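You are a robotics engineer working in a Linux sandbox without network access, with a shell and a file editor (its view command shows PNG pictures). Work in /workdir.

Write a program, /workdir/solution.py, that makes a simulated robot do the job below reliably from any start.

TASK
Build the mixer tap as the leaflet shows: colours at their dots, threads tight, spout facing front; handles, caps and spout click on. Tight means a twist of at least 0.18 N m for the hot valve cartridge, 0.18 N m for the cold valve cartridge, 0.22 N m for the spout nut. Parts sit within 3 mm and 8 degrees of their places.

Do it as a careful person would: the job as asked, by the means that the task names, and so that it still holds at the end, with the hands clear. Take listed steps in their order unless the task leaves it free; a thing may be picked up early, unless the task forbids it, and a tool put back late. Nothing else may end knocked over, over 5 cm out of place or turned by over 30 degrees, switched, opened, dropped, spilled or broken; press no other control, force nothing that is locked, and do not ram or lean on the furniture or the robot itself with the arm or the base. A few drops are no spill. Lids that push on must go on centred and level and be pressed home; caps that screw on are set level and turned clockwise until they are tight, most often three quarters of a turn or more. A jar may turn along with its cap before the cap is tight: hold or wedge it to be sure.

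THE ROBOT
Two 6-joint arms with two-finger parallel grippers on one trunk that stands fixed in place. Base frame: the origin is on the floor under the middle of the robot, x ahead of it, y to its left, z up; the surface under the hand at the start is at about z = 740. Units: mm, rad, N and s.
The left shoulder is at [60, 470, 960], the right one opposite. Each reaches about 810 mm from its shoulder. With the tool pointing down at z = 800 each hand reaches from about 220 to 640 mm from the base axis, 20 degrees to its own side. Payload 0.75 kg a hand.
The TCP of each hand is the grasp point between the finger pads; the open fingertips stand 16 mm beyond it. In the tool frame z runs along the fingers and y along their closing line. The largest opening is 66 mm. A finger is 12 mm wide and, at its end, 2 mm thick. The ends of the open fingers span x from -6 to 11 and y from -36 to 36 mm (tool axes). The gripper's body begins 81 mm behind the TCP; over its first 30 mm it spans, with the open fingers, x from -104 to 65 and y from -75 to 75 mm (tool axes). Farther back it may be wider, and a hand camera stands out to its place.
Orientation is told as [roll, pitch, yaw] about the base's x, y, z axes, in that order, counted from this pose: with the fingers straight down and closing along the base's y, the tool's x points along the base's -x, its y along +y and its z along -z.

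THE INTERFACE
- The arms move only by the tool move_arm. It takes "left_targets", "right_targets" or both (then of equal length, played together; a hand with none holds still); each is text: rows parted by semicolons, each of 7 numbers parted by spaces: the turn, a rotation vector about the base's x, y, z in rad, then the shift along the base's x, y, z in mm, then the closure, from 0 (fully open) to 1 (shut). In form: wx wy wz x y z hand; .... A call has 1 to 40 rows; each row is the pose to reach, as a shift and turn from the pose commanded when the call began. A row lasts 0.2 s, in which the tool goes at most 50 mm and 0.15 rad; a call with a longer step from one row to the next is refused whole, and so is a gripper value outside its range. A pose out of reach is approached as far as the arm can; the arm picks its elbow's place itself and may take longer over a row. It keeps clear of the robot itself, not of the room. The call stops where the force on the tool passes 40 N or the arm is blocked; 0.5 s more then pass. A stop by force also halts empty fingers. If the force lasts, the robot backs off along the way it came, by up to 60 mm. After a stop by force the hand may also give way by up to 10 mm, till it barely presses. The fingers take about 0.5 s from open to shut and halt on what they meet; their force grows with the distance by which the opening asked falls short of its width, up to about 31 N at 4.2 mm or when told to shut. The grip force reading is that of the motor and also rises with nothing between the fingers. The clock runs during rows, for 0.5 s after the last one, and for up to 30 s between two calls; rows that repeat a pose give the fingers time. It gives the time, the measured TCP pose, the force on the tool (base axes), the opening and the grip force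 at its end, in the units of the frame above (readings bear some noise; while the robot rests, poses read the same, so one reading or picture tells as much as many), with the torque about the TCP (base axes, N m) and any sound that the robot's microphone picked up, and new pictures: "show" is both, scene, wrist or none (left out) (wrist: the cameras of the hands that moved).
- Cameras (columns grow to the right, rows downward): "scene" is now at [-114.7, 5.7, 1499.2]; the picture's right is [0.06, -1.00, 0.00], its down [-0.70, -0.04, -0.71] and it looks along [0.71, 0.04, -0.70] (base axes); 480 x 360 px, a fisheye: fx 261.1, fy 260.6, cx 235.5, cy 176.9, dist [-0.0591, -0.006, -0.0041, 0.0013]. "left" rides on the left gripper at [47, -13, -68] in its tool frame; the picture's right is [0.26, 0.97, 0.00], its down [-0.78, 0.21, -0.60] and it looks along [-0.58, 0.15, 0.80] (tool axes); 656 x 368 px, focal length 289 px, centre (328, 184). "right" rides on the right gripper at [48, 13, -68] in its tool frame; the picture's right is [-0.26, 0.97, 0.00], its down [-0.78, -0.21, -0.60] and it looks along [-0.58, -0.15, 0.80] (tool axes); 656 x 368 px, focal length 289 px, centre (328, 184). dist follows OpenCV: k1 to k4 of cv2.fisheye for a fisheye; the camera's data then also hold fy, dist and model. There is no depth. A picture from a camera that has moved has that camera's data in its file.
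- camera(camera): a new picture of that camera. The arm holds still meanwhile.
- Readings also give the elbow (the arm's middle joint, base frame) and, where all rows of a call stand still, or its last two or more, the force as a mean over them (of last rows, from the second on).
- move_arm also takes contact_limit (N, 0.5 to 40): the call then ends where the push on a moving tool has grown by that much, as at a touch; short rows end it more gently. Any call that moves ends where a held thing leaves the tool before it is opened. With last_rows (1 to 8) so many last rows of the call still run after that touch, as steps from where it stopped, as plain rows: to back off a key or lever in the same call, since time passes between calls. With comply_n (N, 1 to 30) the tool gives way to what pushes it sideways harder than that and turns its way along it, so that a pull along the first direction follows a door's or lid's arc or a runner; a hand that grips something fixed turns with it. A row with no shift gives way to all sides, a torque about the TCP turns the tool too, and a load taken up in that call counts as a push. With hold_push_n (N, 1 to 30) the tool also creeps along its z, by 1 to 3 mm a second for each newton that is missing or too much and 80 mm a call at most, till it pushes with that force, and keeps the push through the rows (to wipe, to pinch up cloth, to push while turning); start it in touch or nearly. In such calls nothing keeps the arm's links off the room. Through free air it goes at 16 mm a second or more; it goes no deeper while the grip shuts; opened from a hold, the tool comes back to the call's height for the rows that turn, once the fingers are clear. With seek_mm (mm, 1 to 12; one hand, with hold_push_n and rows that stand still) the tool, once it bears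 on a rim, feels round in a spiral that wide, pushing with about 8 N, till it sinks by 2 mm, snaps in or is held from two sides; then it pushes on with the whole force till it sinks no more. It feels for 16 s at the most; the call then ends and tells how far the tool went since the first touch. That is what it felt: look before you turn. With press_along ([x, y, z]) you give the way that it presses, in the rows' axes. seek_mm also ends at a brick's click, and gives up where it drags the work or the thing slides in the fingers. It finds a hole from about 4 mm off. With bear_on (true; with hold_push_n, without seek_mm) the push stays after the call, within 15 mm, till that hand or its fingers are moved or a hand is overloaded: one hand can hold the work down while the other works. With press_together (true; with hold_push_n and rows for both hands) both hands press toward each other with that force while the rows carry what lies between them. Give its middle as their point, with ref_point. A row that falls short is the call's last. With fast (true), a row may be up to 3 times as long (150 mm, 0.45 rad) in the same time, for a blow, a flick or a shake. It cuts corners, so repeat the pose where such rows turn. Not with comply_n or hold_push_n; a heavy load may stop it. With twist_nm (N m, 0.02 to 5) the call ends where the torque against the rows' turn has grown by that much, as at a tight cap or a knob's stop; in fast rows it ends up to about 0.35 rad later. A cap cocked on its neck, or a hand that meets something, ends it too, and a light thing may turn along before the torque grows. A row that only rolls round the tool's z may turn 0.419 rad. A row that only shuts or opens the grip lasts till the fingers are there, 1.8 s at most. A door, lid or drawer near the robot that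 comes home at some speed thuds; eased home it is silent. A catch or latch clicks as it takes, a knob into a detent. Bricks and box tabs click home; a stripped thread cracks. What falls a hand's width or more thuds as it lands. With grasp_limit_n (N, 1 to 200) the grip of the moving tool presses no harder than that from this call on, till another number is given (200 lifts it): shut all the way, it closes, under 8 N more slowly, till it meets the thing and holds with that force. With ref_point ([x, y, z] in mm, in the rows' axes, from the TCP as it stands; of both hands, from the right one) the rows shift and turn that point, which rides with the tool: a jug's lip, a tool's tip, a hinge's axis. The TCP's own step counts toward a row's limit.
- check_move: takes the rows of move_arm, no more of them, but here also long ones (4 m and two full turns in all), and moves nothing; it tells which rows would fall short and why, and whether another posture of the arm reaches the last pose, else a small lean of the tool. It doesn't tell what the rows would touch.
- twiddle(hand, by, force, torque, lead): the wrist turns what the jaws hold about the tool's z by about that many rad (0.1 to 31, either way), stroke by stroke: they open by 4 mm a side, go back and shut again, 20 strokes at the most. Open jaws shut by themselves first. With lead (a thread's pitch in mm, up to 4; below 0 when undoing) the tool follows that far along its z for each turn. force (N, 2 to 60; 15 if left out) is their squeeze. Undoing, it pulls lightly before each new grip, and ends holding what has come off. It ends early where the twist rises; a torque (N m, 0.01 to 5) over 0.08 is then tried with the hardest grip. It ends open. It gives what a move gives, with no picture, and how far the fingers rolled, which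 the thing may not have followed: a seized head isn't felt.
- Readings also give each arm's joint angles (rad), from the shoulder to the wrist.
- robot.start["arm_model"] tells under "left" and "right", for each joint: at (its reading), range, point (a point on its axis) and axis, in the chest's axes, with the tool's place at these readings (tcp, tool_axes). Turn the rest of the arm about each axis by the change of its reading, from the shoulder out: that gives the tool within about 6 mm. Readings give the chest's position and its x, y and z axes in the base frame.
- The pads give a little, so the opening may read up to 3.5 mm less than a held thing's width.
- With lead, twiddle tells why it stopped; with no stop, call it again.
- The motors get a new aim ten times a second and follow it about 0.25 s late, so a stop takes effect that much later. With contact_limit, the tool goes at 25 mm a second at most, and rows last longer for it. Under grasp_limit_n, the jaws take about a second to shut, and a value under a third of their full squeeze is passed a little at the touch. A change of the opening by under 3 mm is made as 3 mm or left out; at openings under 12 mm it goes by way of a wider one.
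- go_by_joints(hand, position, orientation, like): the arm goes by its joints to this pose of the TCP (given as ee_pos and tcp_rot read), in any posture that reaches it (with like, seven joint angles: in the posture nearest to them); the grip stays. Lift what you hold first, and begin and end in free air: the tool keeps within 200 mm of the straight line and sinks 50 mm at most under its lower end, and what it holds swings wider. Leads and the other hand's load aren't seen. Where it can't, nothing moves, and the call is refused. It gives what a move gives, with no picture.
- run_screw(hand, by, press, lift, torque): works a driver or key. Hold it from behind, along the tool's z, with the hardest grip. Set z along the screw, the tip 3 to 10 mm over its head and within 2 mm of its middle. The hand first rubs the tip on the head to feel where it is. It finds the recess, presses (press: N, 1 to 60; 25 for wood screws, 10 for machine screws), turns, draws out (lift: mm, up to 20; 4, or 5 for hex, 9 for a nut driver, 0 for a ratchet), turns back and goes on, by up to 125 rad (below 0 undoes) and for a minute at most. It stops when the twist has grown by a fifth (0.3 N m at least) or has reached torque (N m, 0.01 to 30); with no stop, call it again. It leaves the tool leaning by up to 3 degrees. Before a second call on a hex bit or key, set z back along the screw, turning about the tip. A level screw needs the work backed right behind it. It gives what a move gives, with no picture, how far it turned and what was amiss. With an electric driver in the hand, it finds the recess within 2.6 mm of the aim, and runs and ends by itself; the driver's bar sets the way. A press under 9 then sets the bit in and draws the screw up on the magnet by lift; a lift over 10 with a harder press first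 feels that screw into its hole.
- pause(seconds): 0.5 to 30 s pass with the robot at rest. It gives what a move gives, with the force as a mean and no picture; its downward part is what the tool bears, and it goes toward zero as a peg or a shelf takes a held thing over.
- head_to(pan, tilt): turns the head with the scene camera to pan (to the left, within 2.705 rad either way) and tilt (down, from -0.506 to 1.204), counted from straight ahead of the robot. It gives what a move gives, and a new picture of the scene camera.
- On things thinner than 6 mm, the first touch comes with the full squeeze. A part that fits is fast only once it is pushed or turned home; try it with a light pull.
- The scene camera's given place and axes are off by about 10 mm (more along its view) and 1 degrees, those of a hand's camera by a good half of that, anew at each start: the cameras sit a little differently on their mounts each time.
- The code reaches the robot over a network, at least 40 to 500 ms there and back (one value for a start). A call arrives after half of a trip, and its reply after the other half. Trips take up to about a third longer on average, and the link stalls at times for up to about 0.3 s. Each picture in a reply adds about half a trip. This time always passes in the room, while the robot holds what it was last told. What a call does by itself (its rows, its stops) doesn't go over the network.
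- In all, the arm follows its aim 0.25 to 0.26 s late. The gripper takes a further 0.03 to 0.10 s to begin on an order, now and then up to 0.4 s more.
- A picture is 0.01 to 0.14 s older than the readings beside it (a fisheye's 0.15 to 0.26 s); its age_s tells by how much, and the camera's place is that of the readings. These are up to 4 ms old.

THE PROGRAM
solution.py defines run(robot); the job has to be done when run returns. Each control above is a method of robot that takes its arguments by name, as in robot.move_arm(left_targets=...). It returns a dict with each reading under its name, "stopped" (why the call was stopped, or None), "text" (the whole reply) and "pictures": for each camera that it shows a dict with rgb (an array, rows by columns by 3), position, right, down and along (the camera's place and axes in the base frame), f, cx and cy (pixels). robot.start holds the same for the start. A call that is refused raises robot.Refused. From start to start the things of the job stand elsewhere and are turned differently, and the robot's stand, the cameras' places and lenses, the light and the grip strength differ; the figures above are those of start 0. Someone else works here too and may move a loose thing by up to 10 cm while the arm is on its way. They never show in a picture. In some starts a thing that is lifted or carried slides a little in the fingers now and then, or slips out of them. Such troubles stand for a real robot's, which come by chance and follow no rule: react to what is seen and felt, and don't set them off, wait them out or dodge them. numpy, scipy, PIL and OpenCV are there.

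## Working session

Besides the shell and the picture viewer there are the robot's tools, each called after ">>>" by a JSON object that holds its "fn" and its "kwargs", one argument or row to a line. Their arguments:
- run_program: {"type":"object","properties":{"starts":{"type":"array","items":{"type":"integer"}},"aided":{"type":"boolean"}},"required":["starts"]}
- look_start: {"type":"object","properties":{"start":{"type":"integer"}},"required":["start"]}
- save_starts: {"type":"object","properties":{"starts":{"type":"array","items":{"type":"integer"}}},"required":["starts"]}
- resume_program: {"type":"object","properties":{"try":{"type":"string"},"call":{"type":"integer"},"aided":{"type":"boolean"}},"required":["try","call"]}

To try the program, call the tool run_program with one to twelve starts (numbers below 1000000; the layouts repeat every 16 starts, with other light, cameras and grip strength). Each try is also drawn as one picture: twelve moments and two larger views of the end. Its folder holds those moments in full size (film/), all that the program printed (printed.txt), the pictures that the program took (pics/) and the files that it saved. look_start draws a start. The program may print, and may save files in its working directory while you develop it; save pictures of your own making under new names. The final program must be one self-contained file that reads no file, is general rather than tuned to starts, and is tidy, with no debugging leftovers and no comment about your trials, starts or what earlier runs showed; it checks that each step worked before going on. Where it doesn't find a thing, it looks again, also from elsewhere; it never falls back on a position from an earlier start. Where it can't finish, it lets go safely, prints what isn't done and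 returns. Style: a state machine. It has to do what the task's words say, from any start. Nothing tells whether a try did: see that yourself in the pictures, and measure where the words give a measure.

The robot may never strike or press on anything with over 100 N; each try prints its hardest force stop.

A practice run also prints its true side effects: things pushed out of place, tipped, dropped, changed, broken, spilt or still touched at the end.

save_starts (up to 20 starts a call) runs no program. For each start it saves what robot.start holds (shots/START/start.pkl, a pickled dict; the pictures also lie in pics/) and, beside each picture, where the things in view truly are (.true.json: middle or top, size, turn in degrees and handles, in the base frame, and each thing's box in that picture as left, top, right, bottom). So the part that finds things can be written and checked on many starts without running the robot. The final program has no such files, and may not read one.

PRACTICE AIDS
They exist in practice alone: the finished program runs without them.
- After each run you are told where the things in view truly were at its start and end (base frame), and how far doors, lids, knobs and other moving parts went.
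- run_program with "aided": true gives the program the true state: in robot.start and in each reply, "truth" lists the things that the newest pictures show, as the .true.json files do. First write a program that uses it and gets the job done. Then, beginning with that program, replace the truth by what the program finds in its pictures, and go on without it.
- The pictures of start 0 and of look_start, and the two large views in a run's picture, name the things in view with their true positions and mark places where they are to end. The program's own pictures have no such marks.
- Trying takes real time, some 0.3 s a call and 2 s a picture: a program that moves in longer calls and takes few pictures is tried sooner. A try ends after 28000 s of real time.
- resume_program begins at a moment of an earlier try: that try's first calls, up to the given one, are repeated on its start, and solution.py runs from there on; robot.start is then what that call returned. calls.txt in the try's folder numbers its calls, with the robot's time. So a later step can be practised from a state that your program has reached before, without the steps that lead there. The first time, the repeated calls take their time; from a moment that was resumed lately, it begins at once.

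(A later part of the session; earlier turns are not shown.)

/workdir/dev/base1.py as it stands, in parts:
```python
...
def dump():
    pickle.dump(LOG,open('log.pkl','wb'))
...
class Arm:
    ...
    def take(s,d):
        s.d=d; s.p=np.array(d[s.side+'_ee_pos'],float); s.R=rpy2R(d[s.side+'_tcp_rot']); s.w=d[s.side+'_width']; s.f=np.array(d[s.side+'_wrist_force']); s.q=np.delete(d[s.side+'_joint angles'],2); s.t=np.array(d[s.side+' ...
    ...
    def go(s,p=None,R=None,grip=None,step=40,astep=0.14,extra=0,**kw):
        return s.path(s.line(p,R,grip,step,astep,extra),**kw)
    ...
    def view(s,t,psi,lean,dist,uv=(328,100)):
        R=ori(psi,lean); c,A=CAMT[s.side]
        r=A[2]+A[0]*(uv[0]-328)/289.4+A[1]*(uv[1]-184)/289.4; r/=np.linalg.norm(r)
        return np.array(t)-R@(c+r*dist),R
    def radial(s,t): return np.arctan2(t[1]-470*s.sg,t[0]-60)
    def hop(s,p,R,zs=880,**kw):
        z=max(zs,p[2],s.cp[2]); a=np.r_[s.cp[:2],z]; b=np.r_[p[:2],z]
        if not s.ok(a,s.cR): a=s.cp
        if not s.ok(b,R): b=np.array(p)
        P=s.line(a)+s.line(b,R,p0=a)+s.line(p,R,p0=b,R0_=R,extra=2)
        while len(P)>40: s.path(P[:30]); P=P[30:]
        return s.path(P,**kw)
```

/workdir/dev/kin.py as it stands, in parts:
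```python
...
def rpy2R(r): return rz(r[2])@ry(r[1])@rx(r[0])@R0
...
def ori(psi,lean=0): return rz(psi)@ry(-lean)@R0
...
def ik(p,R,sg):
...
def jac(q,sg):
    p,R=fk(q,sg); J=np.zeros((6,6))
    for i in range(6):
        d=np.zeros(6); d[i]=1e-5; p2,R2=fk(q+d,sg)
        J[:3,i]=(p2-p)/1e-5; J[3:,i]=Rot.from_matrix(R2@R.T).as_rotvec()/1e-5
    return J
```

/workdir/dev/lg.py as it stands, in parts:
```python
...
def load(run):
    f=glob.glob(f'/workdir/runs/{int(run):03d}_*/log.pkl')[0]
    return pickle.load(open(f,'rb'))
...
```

View /workdir/pics/m.png

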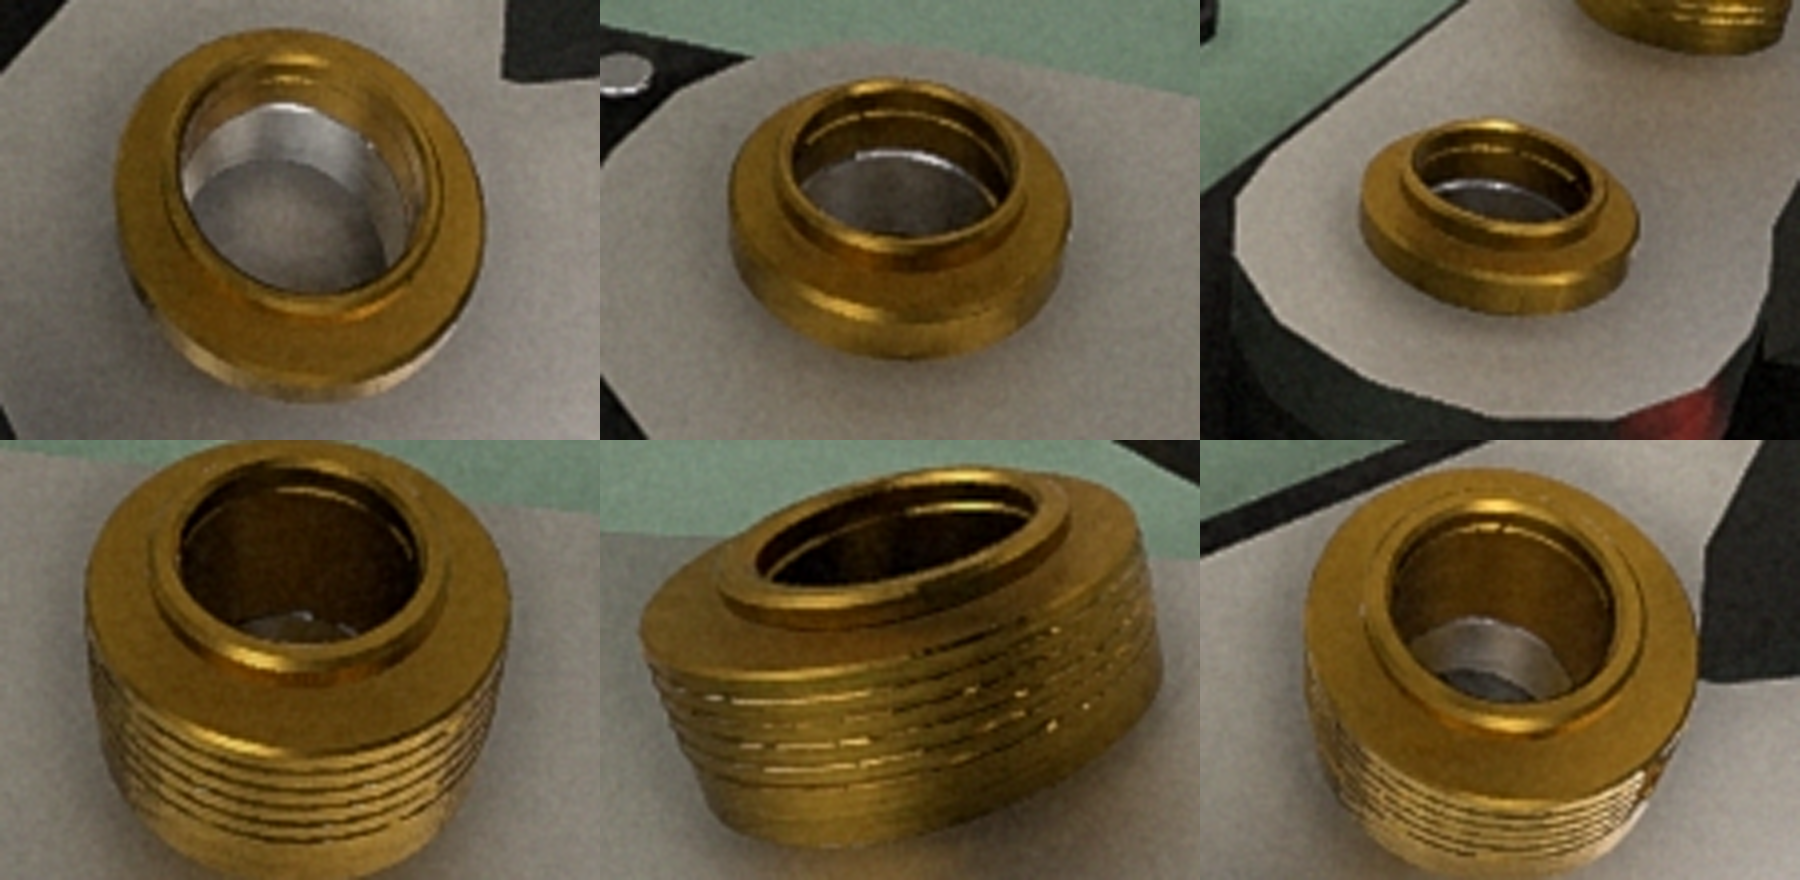

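```bash
cd /workdir; cat dev/kin.py dev/base1.py - > solution.py <<'E'
def run(robot):
    L=Arm(robot,'left'); R=Arm(robot,'right')
    D=np.radians
    R.go([330,-300,1000],ori(0.5)); L.go([330,300,1000],ori(-0.5))
    for A in (L,R):
        A.go([300,A.sg*330,900],ori(-A.sg*0.1,D(-20)))
        for g in (0,0.25,0.5,0.75,1.0):
            A.go(grip=g,extra=4,show='wrist',tag='fing'); print(A.w)
        A.go([300,A.sg*330,980],ori(-A.sg*0.3),grip=0)
    p,Rm=R.view([330,100,1030],D(70),D(45),330,(328,150)); R.go(p,Rm,extra=2)
    for psi in (-20,-110,25):
        L.go([330,100,950],ori(D(psi)),extra=2,tag='L')
        R.go(show='wrist',tag='grip')
    R.go([330,-380,1000],ori(0.2))
    t=np.array([515,155,770.])
    p,Rm=L.view(t,L.radial(t)+D(15),D(20),170)
    L.hop(p,Rm,show='wrist',tag='ctl')
    for ax in range(3):
        for s in [1,1,1,1,2,2,-1,-1,-1,-1,-2,-2,-2,-2,2,2]:
            p=L.cp.copy(); p[ax]+=s
            L.go(p,extra=1,show='wrist' if abs(s)==2 else 'none',tag='ctl')
            print(ax,s,np.round(L.p-L.cp,1),np.round(1000*(L.q-ik(L.cp,L.cR,1)),0),L.f)
    for k in range(3):
        d=robot.pause(seconds=2); L.take(d); print(np.round(L.p-L.cp,1),np.round(1000*(L.q-ik(L.cp,L.cR,1)),0),L.f,L.t)
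    dump()
E

```

```text
(no output)
```

>>> {"fn": "run_program", "kwargs": {
  "starts": [4]
}}

```text
start 4: the program ran to its end; ended at 108 s after 76 calls; force stops 0; side effects: none; picture: runs/005_start4/film.png
truly, at the start (base frame, mm): valve seal middle [309.0, 134.0, 743.0], turned 67.0 degrees; chrome shroud middle [427.0, 458.0, 759.0], turned 64.0 degrees; valve seal middle [604.0, 140.0, 743.0], turned -167.0 degrees; chrome shroud middle [441.0, -91.0, 759.0], turned 30.0 degrees; nylon gland ring middle [432.0, 334.0, 743.0], turned -37.0 degrees; spout nut middle [353.0, 205.0, 750.0], turned -152.0 degrees; swan neck spout middle [539.0, -160.0, 835.0], turned -90.0 degrees; hot valve cartridge middle [406.0, 89.0, 753.0], turned 13.0 degrees; cold valve cartridge middle [610.0, 436.0, 753.0], turned 131.0 degrees; hot cross handle middle [316.0, 438.0, 755.0], turned 5.0 degrees; cold cross handle middle [574.0, -44.0, 755.0], turned 0.0 degrees; hot index cap middle [373.0, 299.0, 746.0], turned -135.0 degrees; cold index cap middle [369.0, 101.0, 746.0], turned 8.0 degrees
truly, at the end (base frame, mm): chrome shroud middle [427.0, 458.0, 759.0], turned 64.0 degrees; valve seal middle [604.0, 140.0, 743.0], turned -167.0 degrees; chrome shroud middle [441.0, -91.0, 759.0], turned 30.0 degrees; spout nut middle [353.0, 205.0, 750.0], turned -152.0 degrees; swan neck spout middle [539.0, -160.0, 835.0], turned -90.0 degrees; hot valve cartridge middle [406.0, 89.0, 753.0], turned 13.0 degrees; cold valve cartridge middle [610.0, 436.0, 753.0], turned 131.0 degrees; hot cross handle middle [316.0, 438.0, 755.0], turned 5.0 degrees; cold cross handle middle [574.0, -44.0, 755.0], turned 0.0 degrees; leaflet middle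 [759.0, 165.0, 873.0], turned -88.0 degrees
3.3 -8.2] [-2.  3. 21. 11. -7. -9.] [-0.4 -0.4 -0.7]
1 1 [-5.3  2.3 -8. ] [-1.  5. 16. 10. -6. -7.] [ 0.1 -0.8 -0.1]
1 1 [-4.2  2.8 -8.1] [ -2.   7.  15.  10.  -4. -12.] [ 1.9 -2.1 -0.8]
1 1 [-4.2  1.9 -8.2] [ -0.   9.  12.  12.  -3. -10.] [ 2.3 -1.1 -0.6]
1 2 [-3.8  2.4 -9.3] [ -2.  12.  11.  13.  -4. -13.] [ 3.5 -4.6 -1. ]
1 2 [ -4.4   3.3 -11.7] [ -4.  15.  12.  13.  -3. -14.] [ 4.1 -4.4 -1. ]
1 -1 [ -4.5   4.4 -11.6] [ -6.  14.  17.  14.  -7. -16.] [ 3.  -2.1 -1.3]
1 -1 [ -4.7   5.1 -11.5] [ -6.  11.  20.  15.  -8. -15.] [ 2.6 -1.4 -1.4]
1 -1 [ -4.7   6.  -11.3] [ -7.   9.  23.  15. -10. -17.] [ 0.7  0.  -1.8]
1 -1 [ -4.8   6.8 -11.3] [ -9.   8.  26.  16. -12. -19.] [-0.3  0.  -1.5]
1 -2 [-5.4  5.9 -9.8] [ -8.   4.  27.  15. -13. -14.] [-2.   2.  -1.8]
1 -2 [-5.7  6.1 -9.2] [ -7.   1.  31.  14. -14. -12.] [-2.6  3.  -1.1]
1 -2 [-5.4  6.1 -7.7] [ -8.  -3.  32.  13. -16. -12.] [-2.8  3.1 -0.9]
1 -2 [-5.1  5.4 -5.2] [ -7.  -6.  29.  14. -13. -13.] [-2.4  4.3 -0.5]
1 2 [-4.9  3.3 -5. ] [ -4.  -3.  23.  13. -10. -11.] [-3.   1.2  0.4]
1 2 [-4.1  2.  -5.2] [-2.  1. 17. 12. -7. -8.] [ 0.7 -1.  -0.5]
2 1 [-4.1  2.1 -6.2] [-2.  2. 18. 12. -9. -8.] [ 0.6 -1.  -1.6]
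2 1 [-4.1  2.2 -7.2] [ -2.   4.  19.  11. -12.  -7.] [ 0.3 -0.7  0.2]
2 1 [-4.1  2.2 -8.2] [ -2.   6.  20.  11. -14.  -6.] [ 0.6  0.4 -0.5]
2 1 [-4.2  2.5 -9.2] [ -2.   7.  21.  10. -16.  -8.] [ 0.4  0.4 -1.1]
2 2 [ -4.7   3.3 -11.4] [ -2.  11.  22.   9. -15.  -8.] [-1.8  0.6 -0.7]
2 2 [ -5.7   4.  -13.3] [ -2.  14.  22.  10. -15.  -9.] [-1.  -0.2 -1.2]
2 -1 [ -5.5   3.9 -12. ] [ -2.  10.  21.  11. -13. -10.] [-0.8 -0.1 -1.5]
2 -1 [ -5.3   3.9 -10.9] [ -4.   9.  20.  11. -10. -10.] [ 1.  -1.6 -0.4]
2 -1 [-5.3  4.  -9.8] [ -4.   7.  19.  12.  -8. -11.] [ 1.9 -0.6 -1.5]
2 -1 [-4.8  3.8 -8.6] [ -4.   5.  19.  12.  -7. -12.] [ 0.7 -1.9  0.3]
2 -2 [-4.3  3.3 -6.4] [ -4.   2.  17.  13.  -7. -13.] [ 1.2 -0.9 -0.2]
2 -2 [-3.5  2.7 -4.3] [ -4.  -1.  17.  14.  -7. -14.] [ 2.5 -2.4  0.8]
2 -2 [-3.3  2.6 -2.5] [ -4.  -5.  15.  15.  -6. -14.] [ 2.1 -1.5  1.3]
2 -2 [-3.2  2.3 -0.7] [ -4.  -8.  18.  14.  -8. -15.] [ 2.2 -2.4  1.5]
2 2 [-3.3  2.4 -2.9] [ -4.  -5.  19.  13. -13. -14.] [-0.6  0.7  0.3]
2 2 [-3.9  3.  -5.2] [ -4.  -1.  21.  12. -11. -12.] [ 1.2  0.5 -1.3]
[-4.   3.1 -5.2] [ -4.  -1.  21.  12. -11. -12.] [-0.2 -0.1 -0.9] [-0.08 -0.09  0.  ]
[-4.   3.1 -5.1] [ -4.  -1.  21.  12. -11. -12.] [0.5 0.2 0. ] [-0.06 -0.04  0.  ]
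[-4.1  3.2 -5.1] [ -4.  -1.  21.  12. -11. -12.] [0.6 0.7 0. ] [-0.03 -0.04 -0.03]
```

```bash
cd /workdir; head -36 runs/005_start4/printed.txt | tr '\n' ';'; python3 dev/lg.py 5 -t grip,fing -i 3,5,7,10,12,14,18,20,22 -c 3 -s 0.95 -g 0.55
```

```text
66.0;49.9;33.1;16.1;0.0;66.0;49.9;33.1;16.1;0.0;0 1 [-4.3  0.7  0.9] [  1. -16.  23.  10. -14.  -3.] [-0.8  1.3  2. ];0 1 [-5.4  1.2  0.6] [  3. -17.  27.   9. -14.  -4.] [-4.6  2.8  0.2];0 1 [-5.4  1.9 -0.8] [ -0. -13.  27.   9. -13.  -6.] [-6.2  3.8  0.1];0 1 [-5.2  2.6 -0.4] [  0. -15.  30.  10. -13.  -8.] [-5.8  4.2  0.1];0 2 [-5.6  2.1 -0.1] [  1. -17.  30.  10. -13.  -8.] [-4.3  4.4  1.6];0 2 [-5.6  2.2 -0.7] [ -0. -14.  29.  10. -14.  -9.] [-5.   4.5  0. ];0 -1 [-4.4  2.2 -0.7] [ -2. -12.  23.  11. -12. -11.] [-2.5  0.9  1.3];0 -1 [-3.3  2.2 -0.8] [ -3. -10.  19.  12. -11. -13.] [-0.7  0.2  0.4];0 -1 [-2.5  2.3 -1.1] [ -4.  -8.  17.  13. -11. -10.] [ 2.5 -1.8  1.6];0 -1 [-2.6  3.  -2.6] [ -6.  -5.  17.  14. -10. -12.] [ 2.9 -2.3  0.9];0 -2 [-2.5  3.4 -4.6] [ -6.  -1.  16.  14. -10. -13.] [ 3.3 -2.   0.6];0 -2 [-2.2  3.5 -5.7] [ -7.   4.  14.  14.  -9. -12.] [ 3.6 -2.9 -0.3];0 -2 [-3.6  4.5 -9.2] [ -7.   8.  16.  14.  -8. -13.] [ 4.8 -2.9 -0.9];0 -2 [ -3.8   5.  -11. ] [ -8.  12.  18.  13.  -8. -13.] [ 5.3 -3.8 -1.2];0 2 [ -5.9   5.  -10.9] [ -5.   8.  25.  11. -11.  -8.] [-1.4  1.3 -2.2];0 2 [-6.   3.6 -8.4] [-2.  4. 24. 11. -9. -8.] [-3.9  2.2 -1.8];1 1 [-5.4  3.3 -8.2] [-2.  3. 21. 11. -7. -9.] [-0.4 -0.4 -0.7];1 1 [-5.3  2.3 -8. ] [-1.  5. 16. 10. -6. -7.] [ 0.1 -0.8 -0.1];1 1 [-4.2  2.8 -8.1] [ -2.   7.  15.  10.  -4. -12.] [ 1.9 -2.1 -0.8];1 1 [-4.2  1.9 -8.2] [ -0.   9.  12.  12.  -3. -10.] [ 2.3 -1.1 -0.6];1 2 [-3.8  2.4 -9.3] [ -2.  12.  11.  13.  -4. -13.] [ 3.5 -4.6 -1. ];1 2 [ -4.4   3.3 -11.7] [ -4.  15.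  12.  13.  -3. -14.] [ 4.1 -4.4 -1. ];1 -1 [ -4.5   4.4 -11.6] [ -6.  14.  17.  14.  -7. -16.] [ 3.  -2.1 -1.3];1 -1 [ -4.7   5.1 -11.5] [ -6.  11.  20.  15.  -8. -15.] [ 2.6 -1.4 -1.4];1 -1 [ -4.7   6.  -11.3] [ -7.   9.  23.  15. -10. -17.] [ 0.7  0.  -1.8];1 -1 [ -4.8   6.8 -11.3] [ -9.   8.  26.  16. -12. -19.] [-0.3  0.  -1.5];
```

View /workdir/pics/m.png

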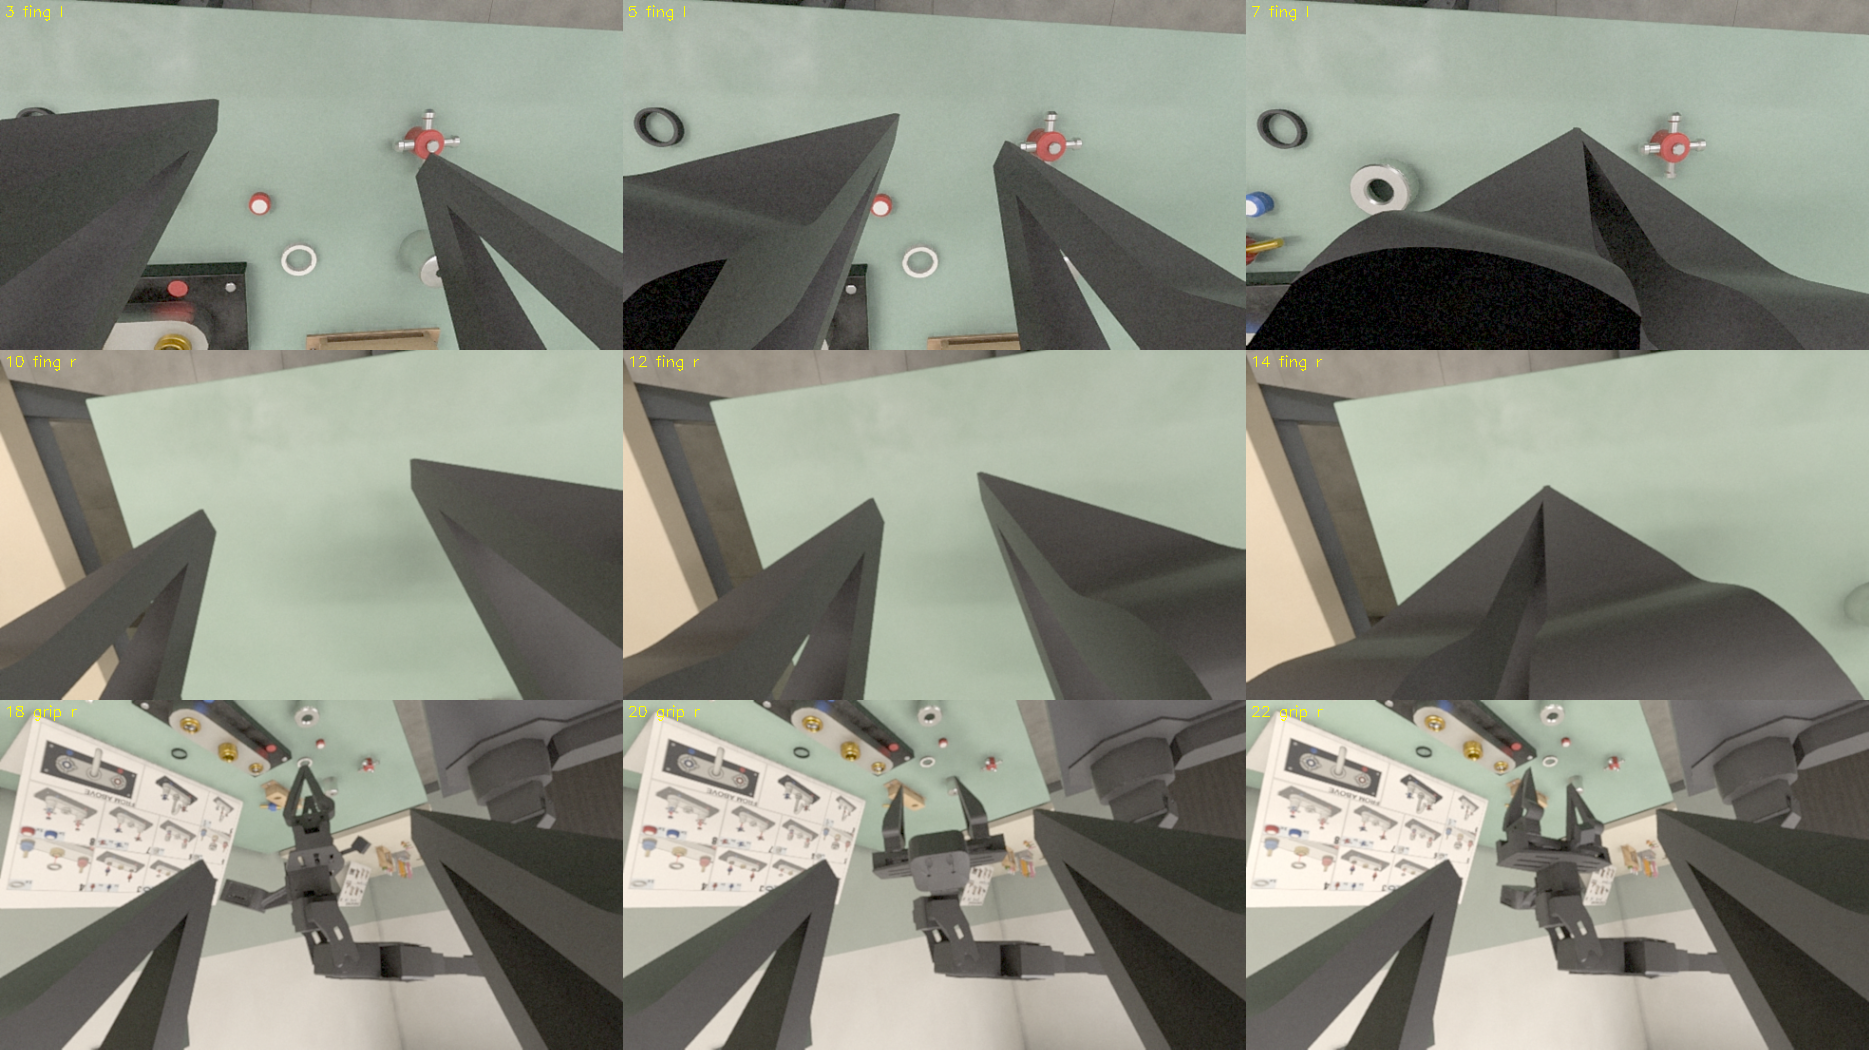

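```bash
cd /workdir/dev; cat > t4.py <<'E'
from lg import *
from kin import *
np.set_printoptions(precision=2,suppress=True,linewidth=170)
L=[e for e in load(5) if e['tag']=='ctl']
E=[];T=[]
for e in L:
    d=e['d'];q=np.delete(d['left_joint angles'],2);J=jac(q,1)
    tau=J[:3].T@np.array(d['left_wrist_force'])/1000+J[3:].T@np.array(d['left_torque'])
    qc=ik(e['cp'],e['cR'],1); qm=ik(d['left_ee_pos'],rpy2R(d['left_tcp_rot']),1)
    E.append(1000*(qm-qc));T.append(tau)
E=np.array(E);T=np.array(T)
print(q)
for j in range(6):
    c=np.polyfit(E[:,j]/1000,T[:,j],1);print(j,'k',c[0].round(1),'e0',(-c[1]/c[0]*1000).round(1),'res',np.std(T[:,j]-np.polyval(c,E[:,j]/1000)).round(3),E[:,j].min().round(1),E[:,j].max().round(1))
import matplotlib
E
python3 t4.py; cat > t5.py <<'E'
from lg import *
from kin import *
np.set_printoptions(precision=1,suppress=True,linewidth=170)
L=[e for e in load(5) if e['tag']=='ctl']
q0=None
for e in L[:34]:
    d=e['d']
    qc=ik(e['cp'],e['cR'],1); qm=ik(d['left_ee_pos'],rpy2R(d['left_tcp_rot']),1)
    if q0 is None:q0=qc
    print(' | '.join('%6.1f %6.1f'%(1000*(qc-q0)[j],1000*(qm-q0)[j]) for j in range(6)))
E
python3 t5.py
```

```text
[ 0.67  0.49  1.66 -0.16  0.68  0.43]
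0 k 36.6 e0 -3.7 res 0.335 -8.8 1.5
1 k 20.2 e0 -7.1 res 0.554 -16.5 15.8
2 k 190.4 e0 20.9 res 0.593 10.1 32.3
3 k -4.1 e0 12.4 res 0.074 7.2 15.2
4 k -93.2 e0 -11.1 res 0.456 -18.5 -3.1
5 k -1.1 e0 -10.4 res 0.027 -15.6 0.3
   0.0    0.0 |    0.0  -12.9 |    0.0   19.1 |    0.0    8.5 |    0.0  -13.4 |    0.0   -2.4
  -1.4    0.1 |    2.2  -13.0 |   -3.9   20.4 |    1.0    8.2 |    1.4  -14.6 |   -2.3   -1.9
  -2.8   -1.3 |    4.4  -12.1 |   -7.7   18.9 |    2.0   12.3 |    2.9  -10.7 |   -4.5  -10.2
  -4.1   -3.4 |    6.6   -7.6 |  -11.6   16.0 |    3.0   11.4 |    4.3   -9.9 |   -6.8  -11.3
  -5.5   -6.3 |    8.8   -6.9 |  -15.6   13.1 |    4.0   13.3 |    5.8   -8.2 |   -9.0  -15.7
  -8.2   -7.6 |   13.3   -3.0 |  -23.4    5.2 |    6.0   14.7 |    8.8   -4.3 |  -13.4  -18.5
 -10.9  -10.5 |   17.8    2.3 |  -31.3   -1.8 |    8.0   16.4 |   11.8   -3.1 |  -17.8  -22.7
  -9.6  -10.8 |   15.5    2.7 |  -27.4   -2.5 |    7.0   16.6 |   10.3   -2.8 |  -15.6  -23.2
  -8.2  -10.9 |   13.3    3.1 |  -23.4   -2.8 |    6.0   16.7 |    8.8   -2.9 |  -13.4  -23.3
  -6.9  -11.1 |   11.1    2.9 |  -19.5   -1.3 |    5.0   17.4 |    7.3   -4.6 |  -11.2  -20.1
  -5.5  -10.4 |    8.8    3.4 |  -15.6    3.0 |    4.0   15.2 |    5.8   -5.6 |   -9.0  -17.3
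  -2.8   -9.0 |    4.4    3.5 |   -7.7    9.5 |    2.0   15.9 |    2.9   -8.4 |   -4.5  -15.8
   0.0   -6.4 |    0.0    3.1 |    0.0   13.9 |    0.0   13.0 |    0.0   -8.3 |    0.0  -10.7
   2.8   -3.1 |   -4.4    3.4 |    7.7   25.4 |   -2.0    9.5 |   -2.9  -11.9 |    4.5   -3.7
   5.6   -1.8 |   -8.7    2.5 |   15.3   33.2 |   -4.1   11.1 |   -5.7  -15.2 |    9.1   -4.8
   2.8   -1.6 |   -4.4    2.1 |    7.7   33.5 |   -2.0   11.1 |   -2.9  -15.1 |    4.5   -4.7
   0.0   -1.8 |    0.0    2.3 |    0.0   24.1 |    0.0   12.2 |    0.0  -10.2 |    0.0  -10.4
  -1.7   -3.9 |   -1.7    2.1 |    3.1   23.8 |    0.6   13.2 |   -1.6   -9.9 |   -1.9  -13.3
  -3.5   -3.8 |   -3.5    1.2 |    6.1   25.1 |    1.1   11.8 |   -3.1  -12.1 |   -3.9  -12.0
  -5.3   -7.2 |   -5.2    2.3 |    9.2   22.9 |    1.7   11.6 |   -4.7   -8.8 |   -5.8  -14.2
  -7.0   -8.2 |   -6.9    2.0 |   12.2   23.9 |    2.3   14.8 |   -6.2  -10.4 |   -7.8  -17.6
 -10.5  -12.6 |  -10.4    1.7 |   18.2   28.3 |    3.5   14.5 |   -9.2  -12.4 |  -11.8  -21.1
 -14.1  -17.0 |  -13.8    2.0 |   24.2   36.0 |    4.7   16.2 |  -12.3  -15.8 |  -15.8  -27.8
 -12.3  -17.1 |  -12.1    1.5 |   21.2   36.6 |    4.1   16.2 |  -10.8  -15.9 |  -13.8  -27.8
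 -10.5  -16.5 |  -10.4    0.4 |   18.2   38.6 |    3.5   16.0 |   -9.2  -18.9 |  -11.8  -24.1
  -8.8  -16.3 |   -8.7    0.2 |   15.2   38.1 |    2.9   16.0 |   -7.7  -18.3 |   -9.8  -24.0
  -7.0  -15.8 |   -6.9    0.3 |   12.2   37.9 |    2.3   15.8 |   -6.2  -18.1 |   -7.8  -23.4
  -3.5  -10.4 |   -3.5   -0.4 |    6.1   33.9 |    1.1   15.7 |   -3.1  -16.5 |   -3.9  -16.8
   0.0   -6.5 |    0.0    0.2 |    0.0   31.1 |    0.0   13.0 |    0.0  -15.5 |    0.0  -11.2
   3.5   -3.8 |    3.5    0.1 |   -6.2   26.1 |   -1.1   13.6 |    3.1  -13.7 |    3.8   -9.7
   6.9    1.2 |    7.0   -0.5 |  -12.4   18.3 |   -2.2    9.7 |    6.3   -8.2 |    7.6   -1.9
   3.5    0.9 |    3.5   -0.4 |   -6.2   17.2 |   -1.1   10.5 |    3.1   -7.5 |    3.8   -3.7
   0.0   -1.7 |    0.0    0.4 |    0.0   16.6 |    0.0   12.7 |    0.0   -8.3 |    0.0   -9.8
   0.0   -1.6 |   -1.7    0.4 |   -0.9   16.7 |    0.5   11.6 |    2.6   -8.0 |   -0.7   -7.0Traceback (most recent call last):
  File "/workdir/dev/t4.py", line 15, in <module>
    import matplotlib
ModuleNotFoundError: No module named 'matplotlib'
```

```bash
cd /workdir/dev; cat > t6.py <<'E'
from lg import *
from kin import *
from scipy.optimize import least_squares
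np.set_printoptions(precision=1,suppress=True,linewidth=170)
L=load(4)
obs={2:dict(blue=(200,74),red=(326,7),sFR=(166,90),sBR=(208,144),sBL=(390,61),cold=(217,113),boss=(277,88),hot=(344,53),seal=(307,149),hcart=(184,35),ccart=(545,60),ch=(187,186)),
3:dict(red=(966,15),sBR=(749,93),sBL=(988,103),sFL=(1016,20),cold=(786,59),boss=(876,70),hot=(961,72),seal=(862,147),ccart=(1095,163)),
4:dict(sBR=(1307,74),sBL=(1606,112),sFL=(1668,14),seal=(1447,145),cold=(1350,47),boss=(1472,73),hot=(1583,82),ccart=(1703,181)),
5:dict(cap=(126,387),boss=(270,441),cold=(228,498),sBR=(244,529),seal=(357,483),ch=(251,574)),
6:dict(seal2=(654,408),blue=(811,497),sFR=(809,533),sBR=(884,541),boss=(858,450),cold=(850,520),seal=(980,453),ch=(909,582)),
7:dict(blue=(1345,394),sFR=(1307,413),sBL=(1661,380),hot=(1579,392),boss=(1460,443),seal=(1508,461)),
8:dict(red=(457,674),sFL=(543,689),cold=(148,735),boss=(287,768),hot=(412,766)),
9:dict(cap=(707,724),blue=(806,787),sFR=(802,806),hot=(930,707),boss=(871,800),seal=(996,785),cold=(847,825)),
10:dict(blue=(1257,720),sFR=(1202,760),sBL=(1727,680),boss=(1432,775),seal=(1504,845)),
13:dict(red=(1617,1050),sFL=(1654,1080),sBL=(1569,1149),hot=(1576,1117),boss=(1486,1073),seal=(1402,1126),ring=(1706,1098))}
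known=dict(seal=(604,140,743),hcart=(406,89,753),ccart=(610,436,753),ch=(574,-44,758),cap=(369,101,747),seal2=(309,134,743),ring=(432,334,743))
names=['blue','red','sFR','sFL','sBR','sBL','cold','boss','hot']
X0=[(450,75,752),(450,235,752),(440,30,752),(440,280,752),(540,30,752),(540,280,752),(515,75,775),(515,155,790),(515,235,775)]
ids=list(obs)
def cam(i,x):
    p=L[i]['d']['pictures']['left']; R=np.array([p['right'],p['down'],p['along']])
    return R@Rot.from_rotvec(x[:3]).as_matrix().T,p['position']+x[3:]
def res(x):
    P=dict(zip(names,x[:27].reshape(9,3)));P.update(known);r=[]
    for k,i in enumerate(ids):
        xx=x[27+6*k:33+6*k];R,c=cam(i,xx)
        for n,(u,v) in obs[i].items():
            q=R@(P[n]-c); w=.4 if n in('hcart','ccart','ch') else 1
            r+=[w*(289.4*q[0]/q[2]+328-(u%590)/.9),w*(289.4*q[1]/q[2]+184-(v%331)/.9)]
        r+=list(xx[:3]/.1)+list(xx[3:]/30)
    return np.array(r)
r=least_squares(res,np.r_[np.ravel(X0),np.zeros(6*len(ids))])
print(np.std(r.fun))
for n,p in zip(names,r.x[:27].reshape(9,3)):print(n,p)
for k,i in enumerate(ids): x=r.x[27+6*k:33+6*k];print(i,np.degrees(x[:3]),x[3:],np.degrees(np.delete(L[i]['d']['left_joint angles'],2)))
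pickle.dump({i:cam(i,r.x[27+6*k:33+6*k]) for k,i in enumerate(ids)},open('init4.pkl','wb'))
E
python3 t6.py
```

```text
0.8485516919246204
blue [447.7  76.1 763.2]
red [449.4 226.1 757.6]
sFR [447.6  30.  764.4]
sFL [449.1 272.2 756.3]
sBR [528.7  29.2 765.1]
sBL [527.1 272.1 758.8]
cold [489.5  76.6 789.9]
boss [490.8 151.  797.3]
hot [490.2 226.  784.7]
2 [ 1.7 -0.8 -5.5] [  4.    5.2 -11.6] [36.1 26.9 62.4  0.8 91.1  1.7]
3 [ 2.  -0.4 -5.6] [  5.5   5.4 -13.4] [38.  33.5 59.6  0.4 86.6 33.3]
4 [ 2.1 -1.  -5.6] [  6.5   5.2 -10.8] [40.8 29.8 78.6 -6.9 63.7 43.4]
5 [ 1.1 -0.2 -5.5] [  5.    4.5 -10.2] [ 33.1  34.2  64.5   0.9  82.1 -31.7]
6 [ 1.4 -0.6 -5.7] [  2.8   0.6 -11.6] [ 32.1  38.4  59.8   0.9  82.3 -57.9]
7 [ 3.8 -1.8 -5.6] [ 5.3 -5.2 -9.4] [ 35.   13.2 116.3   1.8  20.4  -1.4]
8 [ 4.2 -2.5 -4.1] [10.9 -1.3 -9.2] [ 51.1  23.7 107.2 -49.   36.4  88.5]
9 [ 1.8 -2.5 -6.2] [-0.1 -8.6 -7.6] [ 16.9  25.9 103.5  47.7  42.4 -91.8]
10 [ 1.8 -1.5 -6.3] [  3.6   1.7 -10.9] [34.3 36.9 79.1  0.9 54.5 -1.1]
13 [ 3.7 -0.7 -5.5] [  4.9   2.3 -14.4] [ 42.   37.7  69.2 -10.   69.7  70.5]
```

```bash
cd /workdir/dev; cat > vis.py <<'E'
import numpy as np, cv2
from scipy.spatial.transform import Rotation as Rot
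def rv(R): return Rot.from_matrix(R).as_rotvec()
def rm(w): return Rot.from_rotvec(w).as_matrix()
TABLE_RGB=np.array([110.,128.,105.])
LOOKS={'dark':(-.33,-.34,-.33),'light':(.4,0,.4),'steel':(1.1,-1.4,.9),'deck':(1.0,-1.1,.8),'brass':(.6,.1,-.75),'red':(.8,-.6,-.1),
       'blue':(-.5,-.3,.9),'white':(.1,.3,.4),'wood':(1.0,-.6,-.4)}
class View:
    def __init__(s,pic,gain):
        s.rgb=pic['rgb'].astype(np.float32)*gain.astype(np.float32); s.f=pic['f']; s.c=np.array([pic['cx']-.5,pic['cy']-.5]); s.h,s.w=s.rgb.shape[:2]; s.maps={}
    def project(s,X): return X[...,:2]/np.maximum(X[...,2:],1.)*s.f+s.c
    def ray(s,uv): return np.r_[(np.asarray(uv)-s.c)/s.f,1.]
    def map(s,look,blur):
        if (look,blur) not in s.maps: s.maps[look,blur]=cv2.GaussianBlur(s.rgb@np.float32(LOOKS[look]),(0,0),blur)
        return s.maps[look,blur]
    def read(s,look,blur,uv):
        m=uv.reshape(len(uv),-1,2).astype(np.float32)
        return cv2.remap(s.map(look,blur),m,None,cv2.INTER_LINEAR,borderMode=cv2.BORDER_REPLICATE).reshape(uv.shape[:-1])
def table_gain(rgb):
    a=cv2.blur(rgb,(5,5)).reshape(-1,3).astype(float)
    m=(a[:,1]>a[:,0]*1.05)&(a[:,1]>a[:,2]*1.08)&(a[:,1]>60)
    return TABLE_RGB/np.median(a[m],0)
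class Shape:
    def __init__(s,pts,look,weight=1.): s.pts=np.asarray(pts,float); s.look=look; s.weight=weight
def circle(r,z,x=0,y=0,n=40):
    a=np.arange(n)*2*np.pi/n
    return np.c_[x+r*np.cos(a),y+r*np.sin(a),np.full(n,float(z))]
def lathe(profile,look,x=0,y=0,weight=1.): return Shape(np.vstack([circle(r,z,x,y) for r,z in profile]),look,weight)
def loop(corners,n=12):
    c=np.asarray(corners,float); k=np.arange(n)[:,None,None]/n
    return (c*(1-k)+np.roll(c,-1,0)*k).reshape(-1,3)
def hull(view,X):
    idx=np.flatnonzero(X[:,2]>8)
    if len(idx)<3: return None,None
    uv=view.project(X[idx]); h=cv2.convexHull(uv.astype(np.float32),returnPoints=False).ravel()
    return (idx[h],uv[h]) if len(h)>2 else (None,None)
def paint(img,uv,value): cv2.fillConvexPoly(img,np.round(uv*8).astype(np.int32),value,cv2.LINE_8,3)
def cover(view,shapes,R,t,grow=0):
    m=np.zeros((view.h,view.w),np.uint8)
    for s in shapes:
        h,uv=hull(view,s.pts@R.T+t)
        if h is not None: paint(m,uv,1)
    return cv2.dilate(m,cv2.getStructuringElement(cv2.MORPH_ELLIPSE,(2*grow+1,)*2)) if grow else m
def outline(view,shapes,R,t,mask=None,gap=4.):
    label=np.full((view.h,view.w),255,np.uint8); S=[]
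    for k,s in enumerate(shapes):
        X=s.pts@R.T+t; h,uv=hull(view,X)
        if h is None: continue
        paint(label,uv,k)
        if not s.weight: continue
        d=np.roll(uv,-1,0)-uv; ln=np.hypot(*d.T)+1e-9; cum=np.r_[0,np.cumsum(ln)]
        at=np.arange(.5*min(gap,cum[-1]/12),cum[-1],min(gap,cum[-1]/12)); e=np.searchsorted(cum,at,'right')-1; u=(at-cum[e])/ln[e]
        p=uv[e]+d[e]*u[:,None]; ok=(p>4).all(1)&(p[:,0]<view.w-5)&(p[:,1]<view.h-5)
        e,u,p=e[ok],u[ok],p[ok]; a,b=h[e],np.roll(h,-1)[e]
        u=u*X[a,2]/(u*X[a,2]+(1-u)*X[b,2])
        S.append((np.full(len(e),k),a,b,u,s.pts[a]*(1-u[:,None])+s.pts[b]*u[:,None],p,np.c_[d[e,1],-d[e,0]]/ln[e,None]))
    if not S: return None
    k,a,b,u,P,p,n=[np.concatenate(c) for c in zip(*S)]
    def at(img,off): q=np.round(p+off*n).astype(int); return img[q[:,1],q[:,0]]
    looks=np.array([s.look for s in shapes]+['']*(256-len(shapes)))
    inner,outer=at(label,-1.5),at(label,2)
    ok=((inner<=k)|(inner==255)|(looks[inner]==looks[k]))&((outer<k)|(outer==255))&(looks[outer]!=looks[k])
    if mask is not None: ok&=at(mask,0)==0
    if not ok.any(): return None
    return dict(k=k[ok],a=a[ok],b=b[ok],u=u[ok],P=P[ok],p=p[ok],n=n[ok],look=looks[k[ok]],w=np.array([s.weight for s in shapes])[k[ok]])
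def find_edges(view,o,reach):
    off=np.arange(-reach-1.5,reach+1.6,.5); n=o['n']; tan=np.c_[-n[:,1],n[:,0]]
    uv=o['p'][:,None,None]+off[None,:,None,None]*n[:,None,None]+np.array([-1.,0,1.])[None,None,:,None]*tan[:,None,None]
    prof=np.zeros(uv.shape[:2])
    for look in set(o['look']):
        i=o['look']==look; prof[i]=view.read(look,.7,uv[i]).mean(2)
    g=(prof[:,:-4]-prof[:,4:])/2; off=off[2:-2]
    peak=np.zeros_like(g); peak[:,1:-1]=g[:,1:-1]*((g[:,1:-1]>=g[:,:-2])&(g[:,1:-1]>g[:,2:]))
    j=np.argmax(np.minimum(peak,12+peak/4)*np.exp(-.5*(off/(reach+.5))**2),1).clip(1,len(off)-2); r=np.arange(len(j))
    a,b,c=g[r,j-1],g[r,j],g[r,j+1]
    return off[j]+.25*((a-c)/np.minimum(a-2*b+c,-1e-6)).clip(-2,2),peak[r,j]
def fit(view,shapes,R,t,info,pivot=np.zeros(3),mask=None,reaches=(8,5,3,2,2),start=None,gap=4.):
    """pose (R,t) model->camera; info: 6x6 prior information about (rot in model axes, shift of pivot in model axes)"""
    R_0,c_0=R,R@pivot+t
    if start is not None: R,t=start
    share=0;H=info;o=None
    for reach in reaches:
        o=outline(view,shapes,R,t,mask,gap)
        if o is None: return R,t,0,0,info,None
        d,g=find_edges(view,o,reach); q=o['p']+d[:,None]*o['n']; w0=o['w']*np.clip((g-2)/5,0,1)
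        for it in range(3):
            X=o['P']@R.T+t; r=((q-view.project(X))*o['n']).sum(1)
            G=(np.c_[o['n'],-(o['n']*X[:,:2]).sum(1)/X[:,2]]*view.f/X[:,2:])@R
            J=np.c_[np.cross(o['P']-pivot,G),G]
            w=w0/(1+(r/(.25*reach*(1.6-.3*it)))**2)**2/.8**2
            H=(J.T*w)@J+info; c=R@pivot+t
            x=np.linalg.solve(H,(J.T*w)@r-info@np.r_[rv(R_0.T@R),R_0.T@(c-c_0)])
            c=c+R@x[3:]; R=R@rm(x[:3]); t=c-R@pivot
        good=(np.abs(r)<1.2)&(g>3); o.update(q=q,good=good,r=r,w=w)
    return R,t,good.mean(),good.sum(),H,o
def prior(ang,pos): return np.diag(1/np.r_[np.radians(np.ones(3)*ang),np.ones(3)*pos]**2)
E
cat > dv.py <<'E'
from lg import *
from kin import *
from vis import *
np.set_printoptions(precision=2,suppress=True,linewidth=170)
def draw(view,os,scale=2,gamma=.8):
    im=cv2.resize((255*(view.rgb.clip(0,255)/255)**gamma).astype(np.uint8),None,fx=scale,fy=scale,interpolation=cv2.INTER_CUBIC)
    for o in os:
        if o is None: continue
        for i,p in enumerate(o['p']):
            g=o.get('good',np.ones(len(o['p']),bool))[i]
            cv2.circle(im,tuple(np.round(((p+.5)*scale-.5)*8).astype(int).tolist()),8,(0,255,0) if g else (255,0,255),-1,cv2.LINE_AA,3)
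    return im
def campose(p): return np.array([p['right'],p['down'],p['along']]),np.array(p['position'])
E
cat > t7.py <<'E'
from dv import *
L=load(5)
ims=[]
for i in (3,4,5,6,10,11,12,13):
    p=list(L[i]['d']['pictures'].values())[0]; v=View(p,table_gain(p['rgb']))
    m=(cv2.GaussianBlur(v.rgb.mean(2),(0,0),.8)<62).astype(np.uint8)
    cs,_=cv2.findContours(m,cv2.RETR_EXTERNAL,cv2.CHAIN_APPROX_NONE)
    print(i,L[i]['d'][L[i]['side']+'_width'],[cv2.approxPolyDP(c,1.5,True).reshape(-1,2).tolist() for c in cs if cv2.contourArea(c)>8000])
    side=L[i]['side'];R,c=campose(p);Rt=rpy2R(L[i]['d'][side+'_tcp_rot']);
    if i in(3,10):print(repr(np.round(Rt.T@(c-L[i]['d'][side+'_ee_pos']),2)),np.round(R@Rt,4).tolist())
E
python3 t7.py
```

```text
3 66.0 [[[451, 160], [447, 170], [440, 177], [437, 186], [457, 267], [454, 269], [458, 268], [460, 270], [462, 283], [459, 289], [465, 293], [483, 367], [574, 367], [505, 251], [506, 249], [631, 367], [655, 367], [655, 266], [459, 162]], [[228, 105], [58, 120], [44, 113], [33, 113], [23, 116], [14, 125], [0, 126], [0, 367], [107, 367], [119, 341], [123, 338], [178, 335], [195, 337], [207, 343], [216, 352], [219, 367], [262, 367], [263, 359], [261, 356], [266, 335], [266, 310], [262, 297], [264, 292], [263, 282], [258, 275], [155, 277], [227, 139]]]
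array([ 46.51, -12.86, -67.29]) [[0.2553, 0.9669, -0.0018], [-0.7777, 0.2044, -0.5945], [-0.5744, 0.1531, 0.8041]]
4 49.9 [[[331, 353], [353, 353], [336, 358], [335, 362], [439, 355], [448, 356], [452, 367], [545, 367], [481, 252], [483, 251], [591, 367], [655, 367], [655, 279], [465, 174], [451, 164], [436, 156], [428, 156], [424, 159], [415, 179], [415, 185], [427, 240], [427, 251], [430, 256], [448, 343], [446, 347], [442, 347], [447, 347], [448, 350], [386, 354], [373, 353], [374, 351], [370, 350], [360, 352], [365, 351], [368, 354], [356, 354], [357, 352]], [[259, 113], [250, 112], [78, 139], [68, 139], [62, 124], [50, 115], [31, 113], [21, 116], [15, 124], [15, 133], [23, 146], [21, 148], [0, 151], [0, 355], [11, 350], [14, 352], [3, 367], [157, 367], [167, 343], [175, 331], [183, 333], [185, 337], [190, 337], [204, 343], [214, 352], [218, 367], [261, 367], [261, 361], [265, 357], [266, 339], [264, 337], [265, 328], [263, 322], [263, 293], [260, 291], [261, 282], [259, 277], [198, 276], [255, 145]]]
5 33.1 [[[390, 173], [390, 181], [414, 336], [414, 350], [416, 352], [414, 354], [401, 354], [402, 351], [406, 351], [393, 351], [397, 351], [398, 354], [349, 357], [346, 355], [348, 354], [324, 355], [345, 354], [345, 357], [335, 359], [335, 362], [340, 365], [350, 362], [415, 359], [418, 367], [512, 367], [460, 265], [462, 264], [544, 367], [655, 367], [655, 296], [446, 173], [443, 167], [436, 165], [435, 158], [426, 160], [419, 158], [411, 151], [403, 148]], [[290, 121], [281, 120], [97, 163], [32, 181], [0, 185], [0, 367], [207, 367], [212, 356], [216, 367], [260, 367], [263, 354], [261, 350], [264, 346], [263, 323], [260, 320], [262, 295], [260, 294], [262, 289], [256, 277], [242, 278], [240, 275], [264, 209], [266, 207], [277, 208], [281, 212], [280, 222], [282, 219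], [282, 209], [275, 204], [267, 205], [266, 202], [285, 148]]]
6 16.1 [[[374, 143], [364, 168], [380, 356], [342, 359], [335, 361], [336, 367], [340, 367], [341, 364], [380, 363], [382, 367], [477, 367], [449, 306], [449, 301], [492, 367], [655, 367], [655, 307], [630, 300], [608, 289], [444, 184], [444, 181], [426, 170], [428, 169], [434, 173], [440, 167], [442, 168], [437, 164], [435, 158], [424, 161], [420, 166], [417, 166], [382, 144]], [[320, 128], [314, 127], [182, 174], [173, 175], [170, 173], [169, 177], [142, 189], [133, 188], [121, 198], [102, 203], [76, 205], [21, 197], [0, 197], [0, 367], [259, 367], [262, 361], [260, 353], [266, 324]]]
10 66.0 [[[433, 115], [433, 146], [533, 333], [549, 367], [655, 367], [655, 148], [450, 116]], [[0, 11], [0, 34], [7, 34], [12, 40], [80, 216], [78, 220], [75, 220], [77, 223], [74, 223], [72, 228], [68, 227], [65, 233], [71, 247], [68, 253], [0, 293], [0, 367], [64, 367], [95, 332], [117, 312], [124, 329], [105, 367], [190, 367], [191, 354], [226, 196], [224, 186], [213, 168], [210, 168], [141, 209], [138, 206], [89, 55], [92, 50], [109, 47], [12, 31], [7, 28]]]
array([ 48.19,  13.4 , -67.63]) [[-0.2562, 0.9667, -0.0002], [-0.7774, -0.2061, -0.5943], [-0.5744, -0.1521, 0.8042]]
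11 49.9 [[[403, 123], [407, 155], [503, 367], [647, 367], [647, 364], [655, 367], [655, 174], [422, 124]], [[0, 11], [0, 35], [7, 35], [14, 44], [82, 219], [81, 224], [79, 223], [74, 229], [71, 228], [66, 234], [76, 257], [75, 261], [0, 310], [0, 367], [103, 367], [128, 338], [137, 356], [132, 367], [219, 367], [249, 185], [238, 164], [233, 163], [144, 218], [141, 214], [90, 57], [92, 52], [110, 49], [10, 32]]]
12 33.1 [[[373, 130], [380, 165], [455, 367], [655, 367], [655, 210], [626, 204], [574, 186], [383, 130]], [[0, 9], [0, 36], [7, 36], [12, 39], [82, 221], [73, 225], [66, 232], [66, 237], [78, 267], [83, 270], [76, 280], [36, 308], [12, 321], [0, 325], [0, 367], [252, 367], [274, 184], [262, 156], [258, 157], [150, 230], [147, 230], [90, 56], [95, 52], [110, 50], [11, 33]]]
13 16.1 [[[344, 137], [371, 236], [411, 367], [655, 367], [655, 229], [579, 228], [563, 225], [352, 137]], [[0, 11], [0, 36], [9, 37], [14, 45], [81, 220], [76, 227], [71, 225], [72, 230], [66, 231], [67, 241], [85, 283], [91, 280], [99, 282], [94, 288], [92, 283], [93, 288], [84, 299], [60, 313], [0, 331], [0, 367], [287, 367], [299, 174], [290, 151], [287, 150], [159, 243], [152, 246], [90, 58], [90, 54], [93, 52], [109, 49], [10, 33]]]
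```

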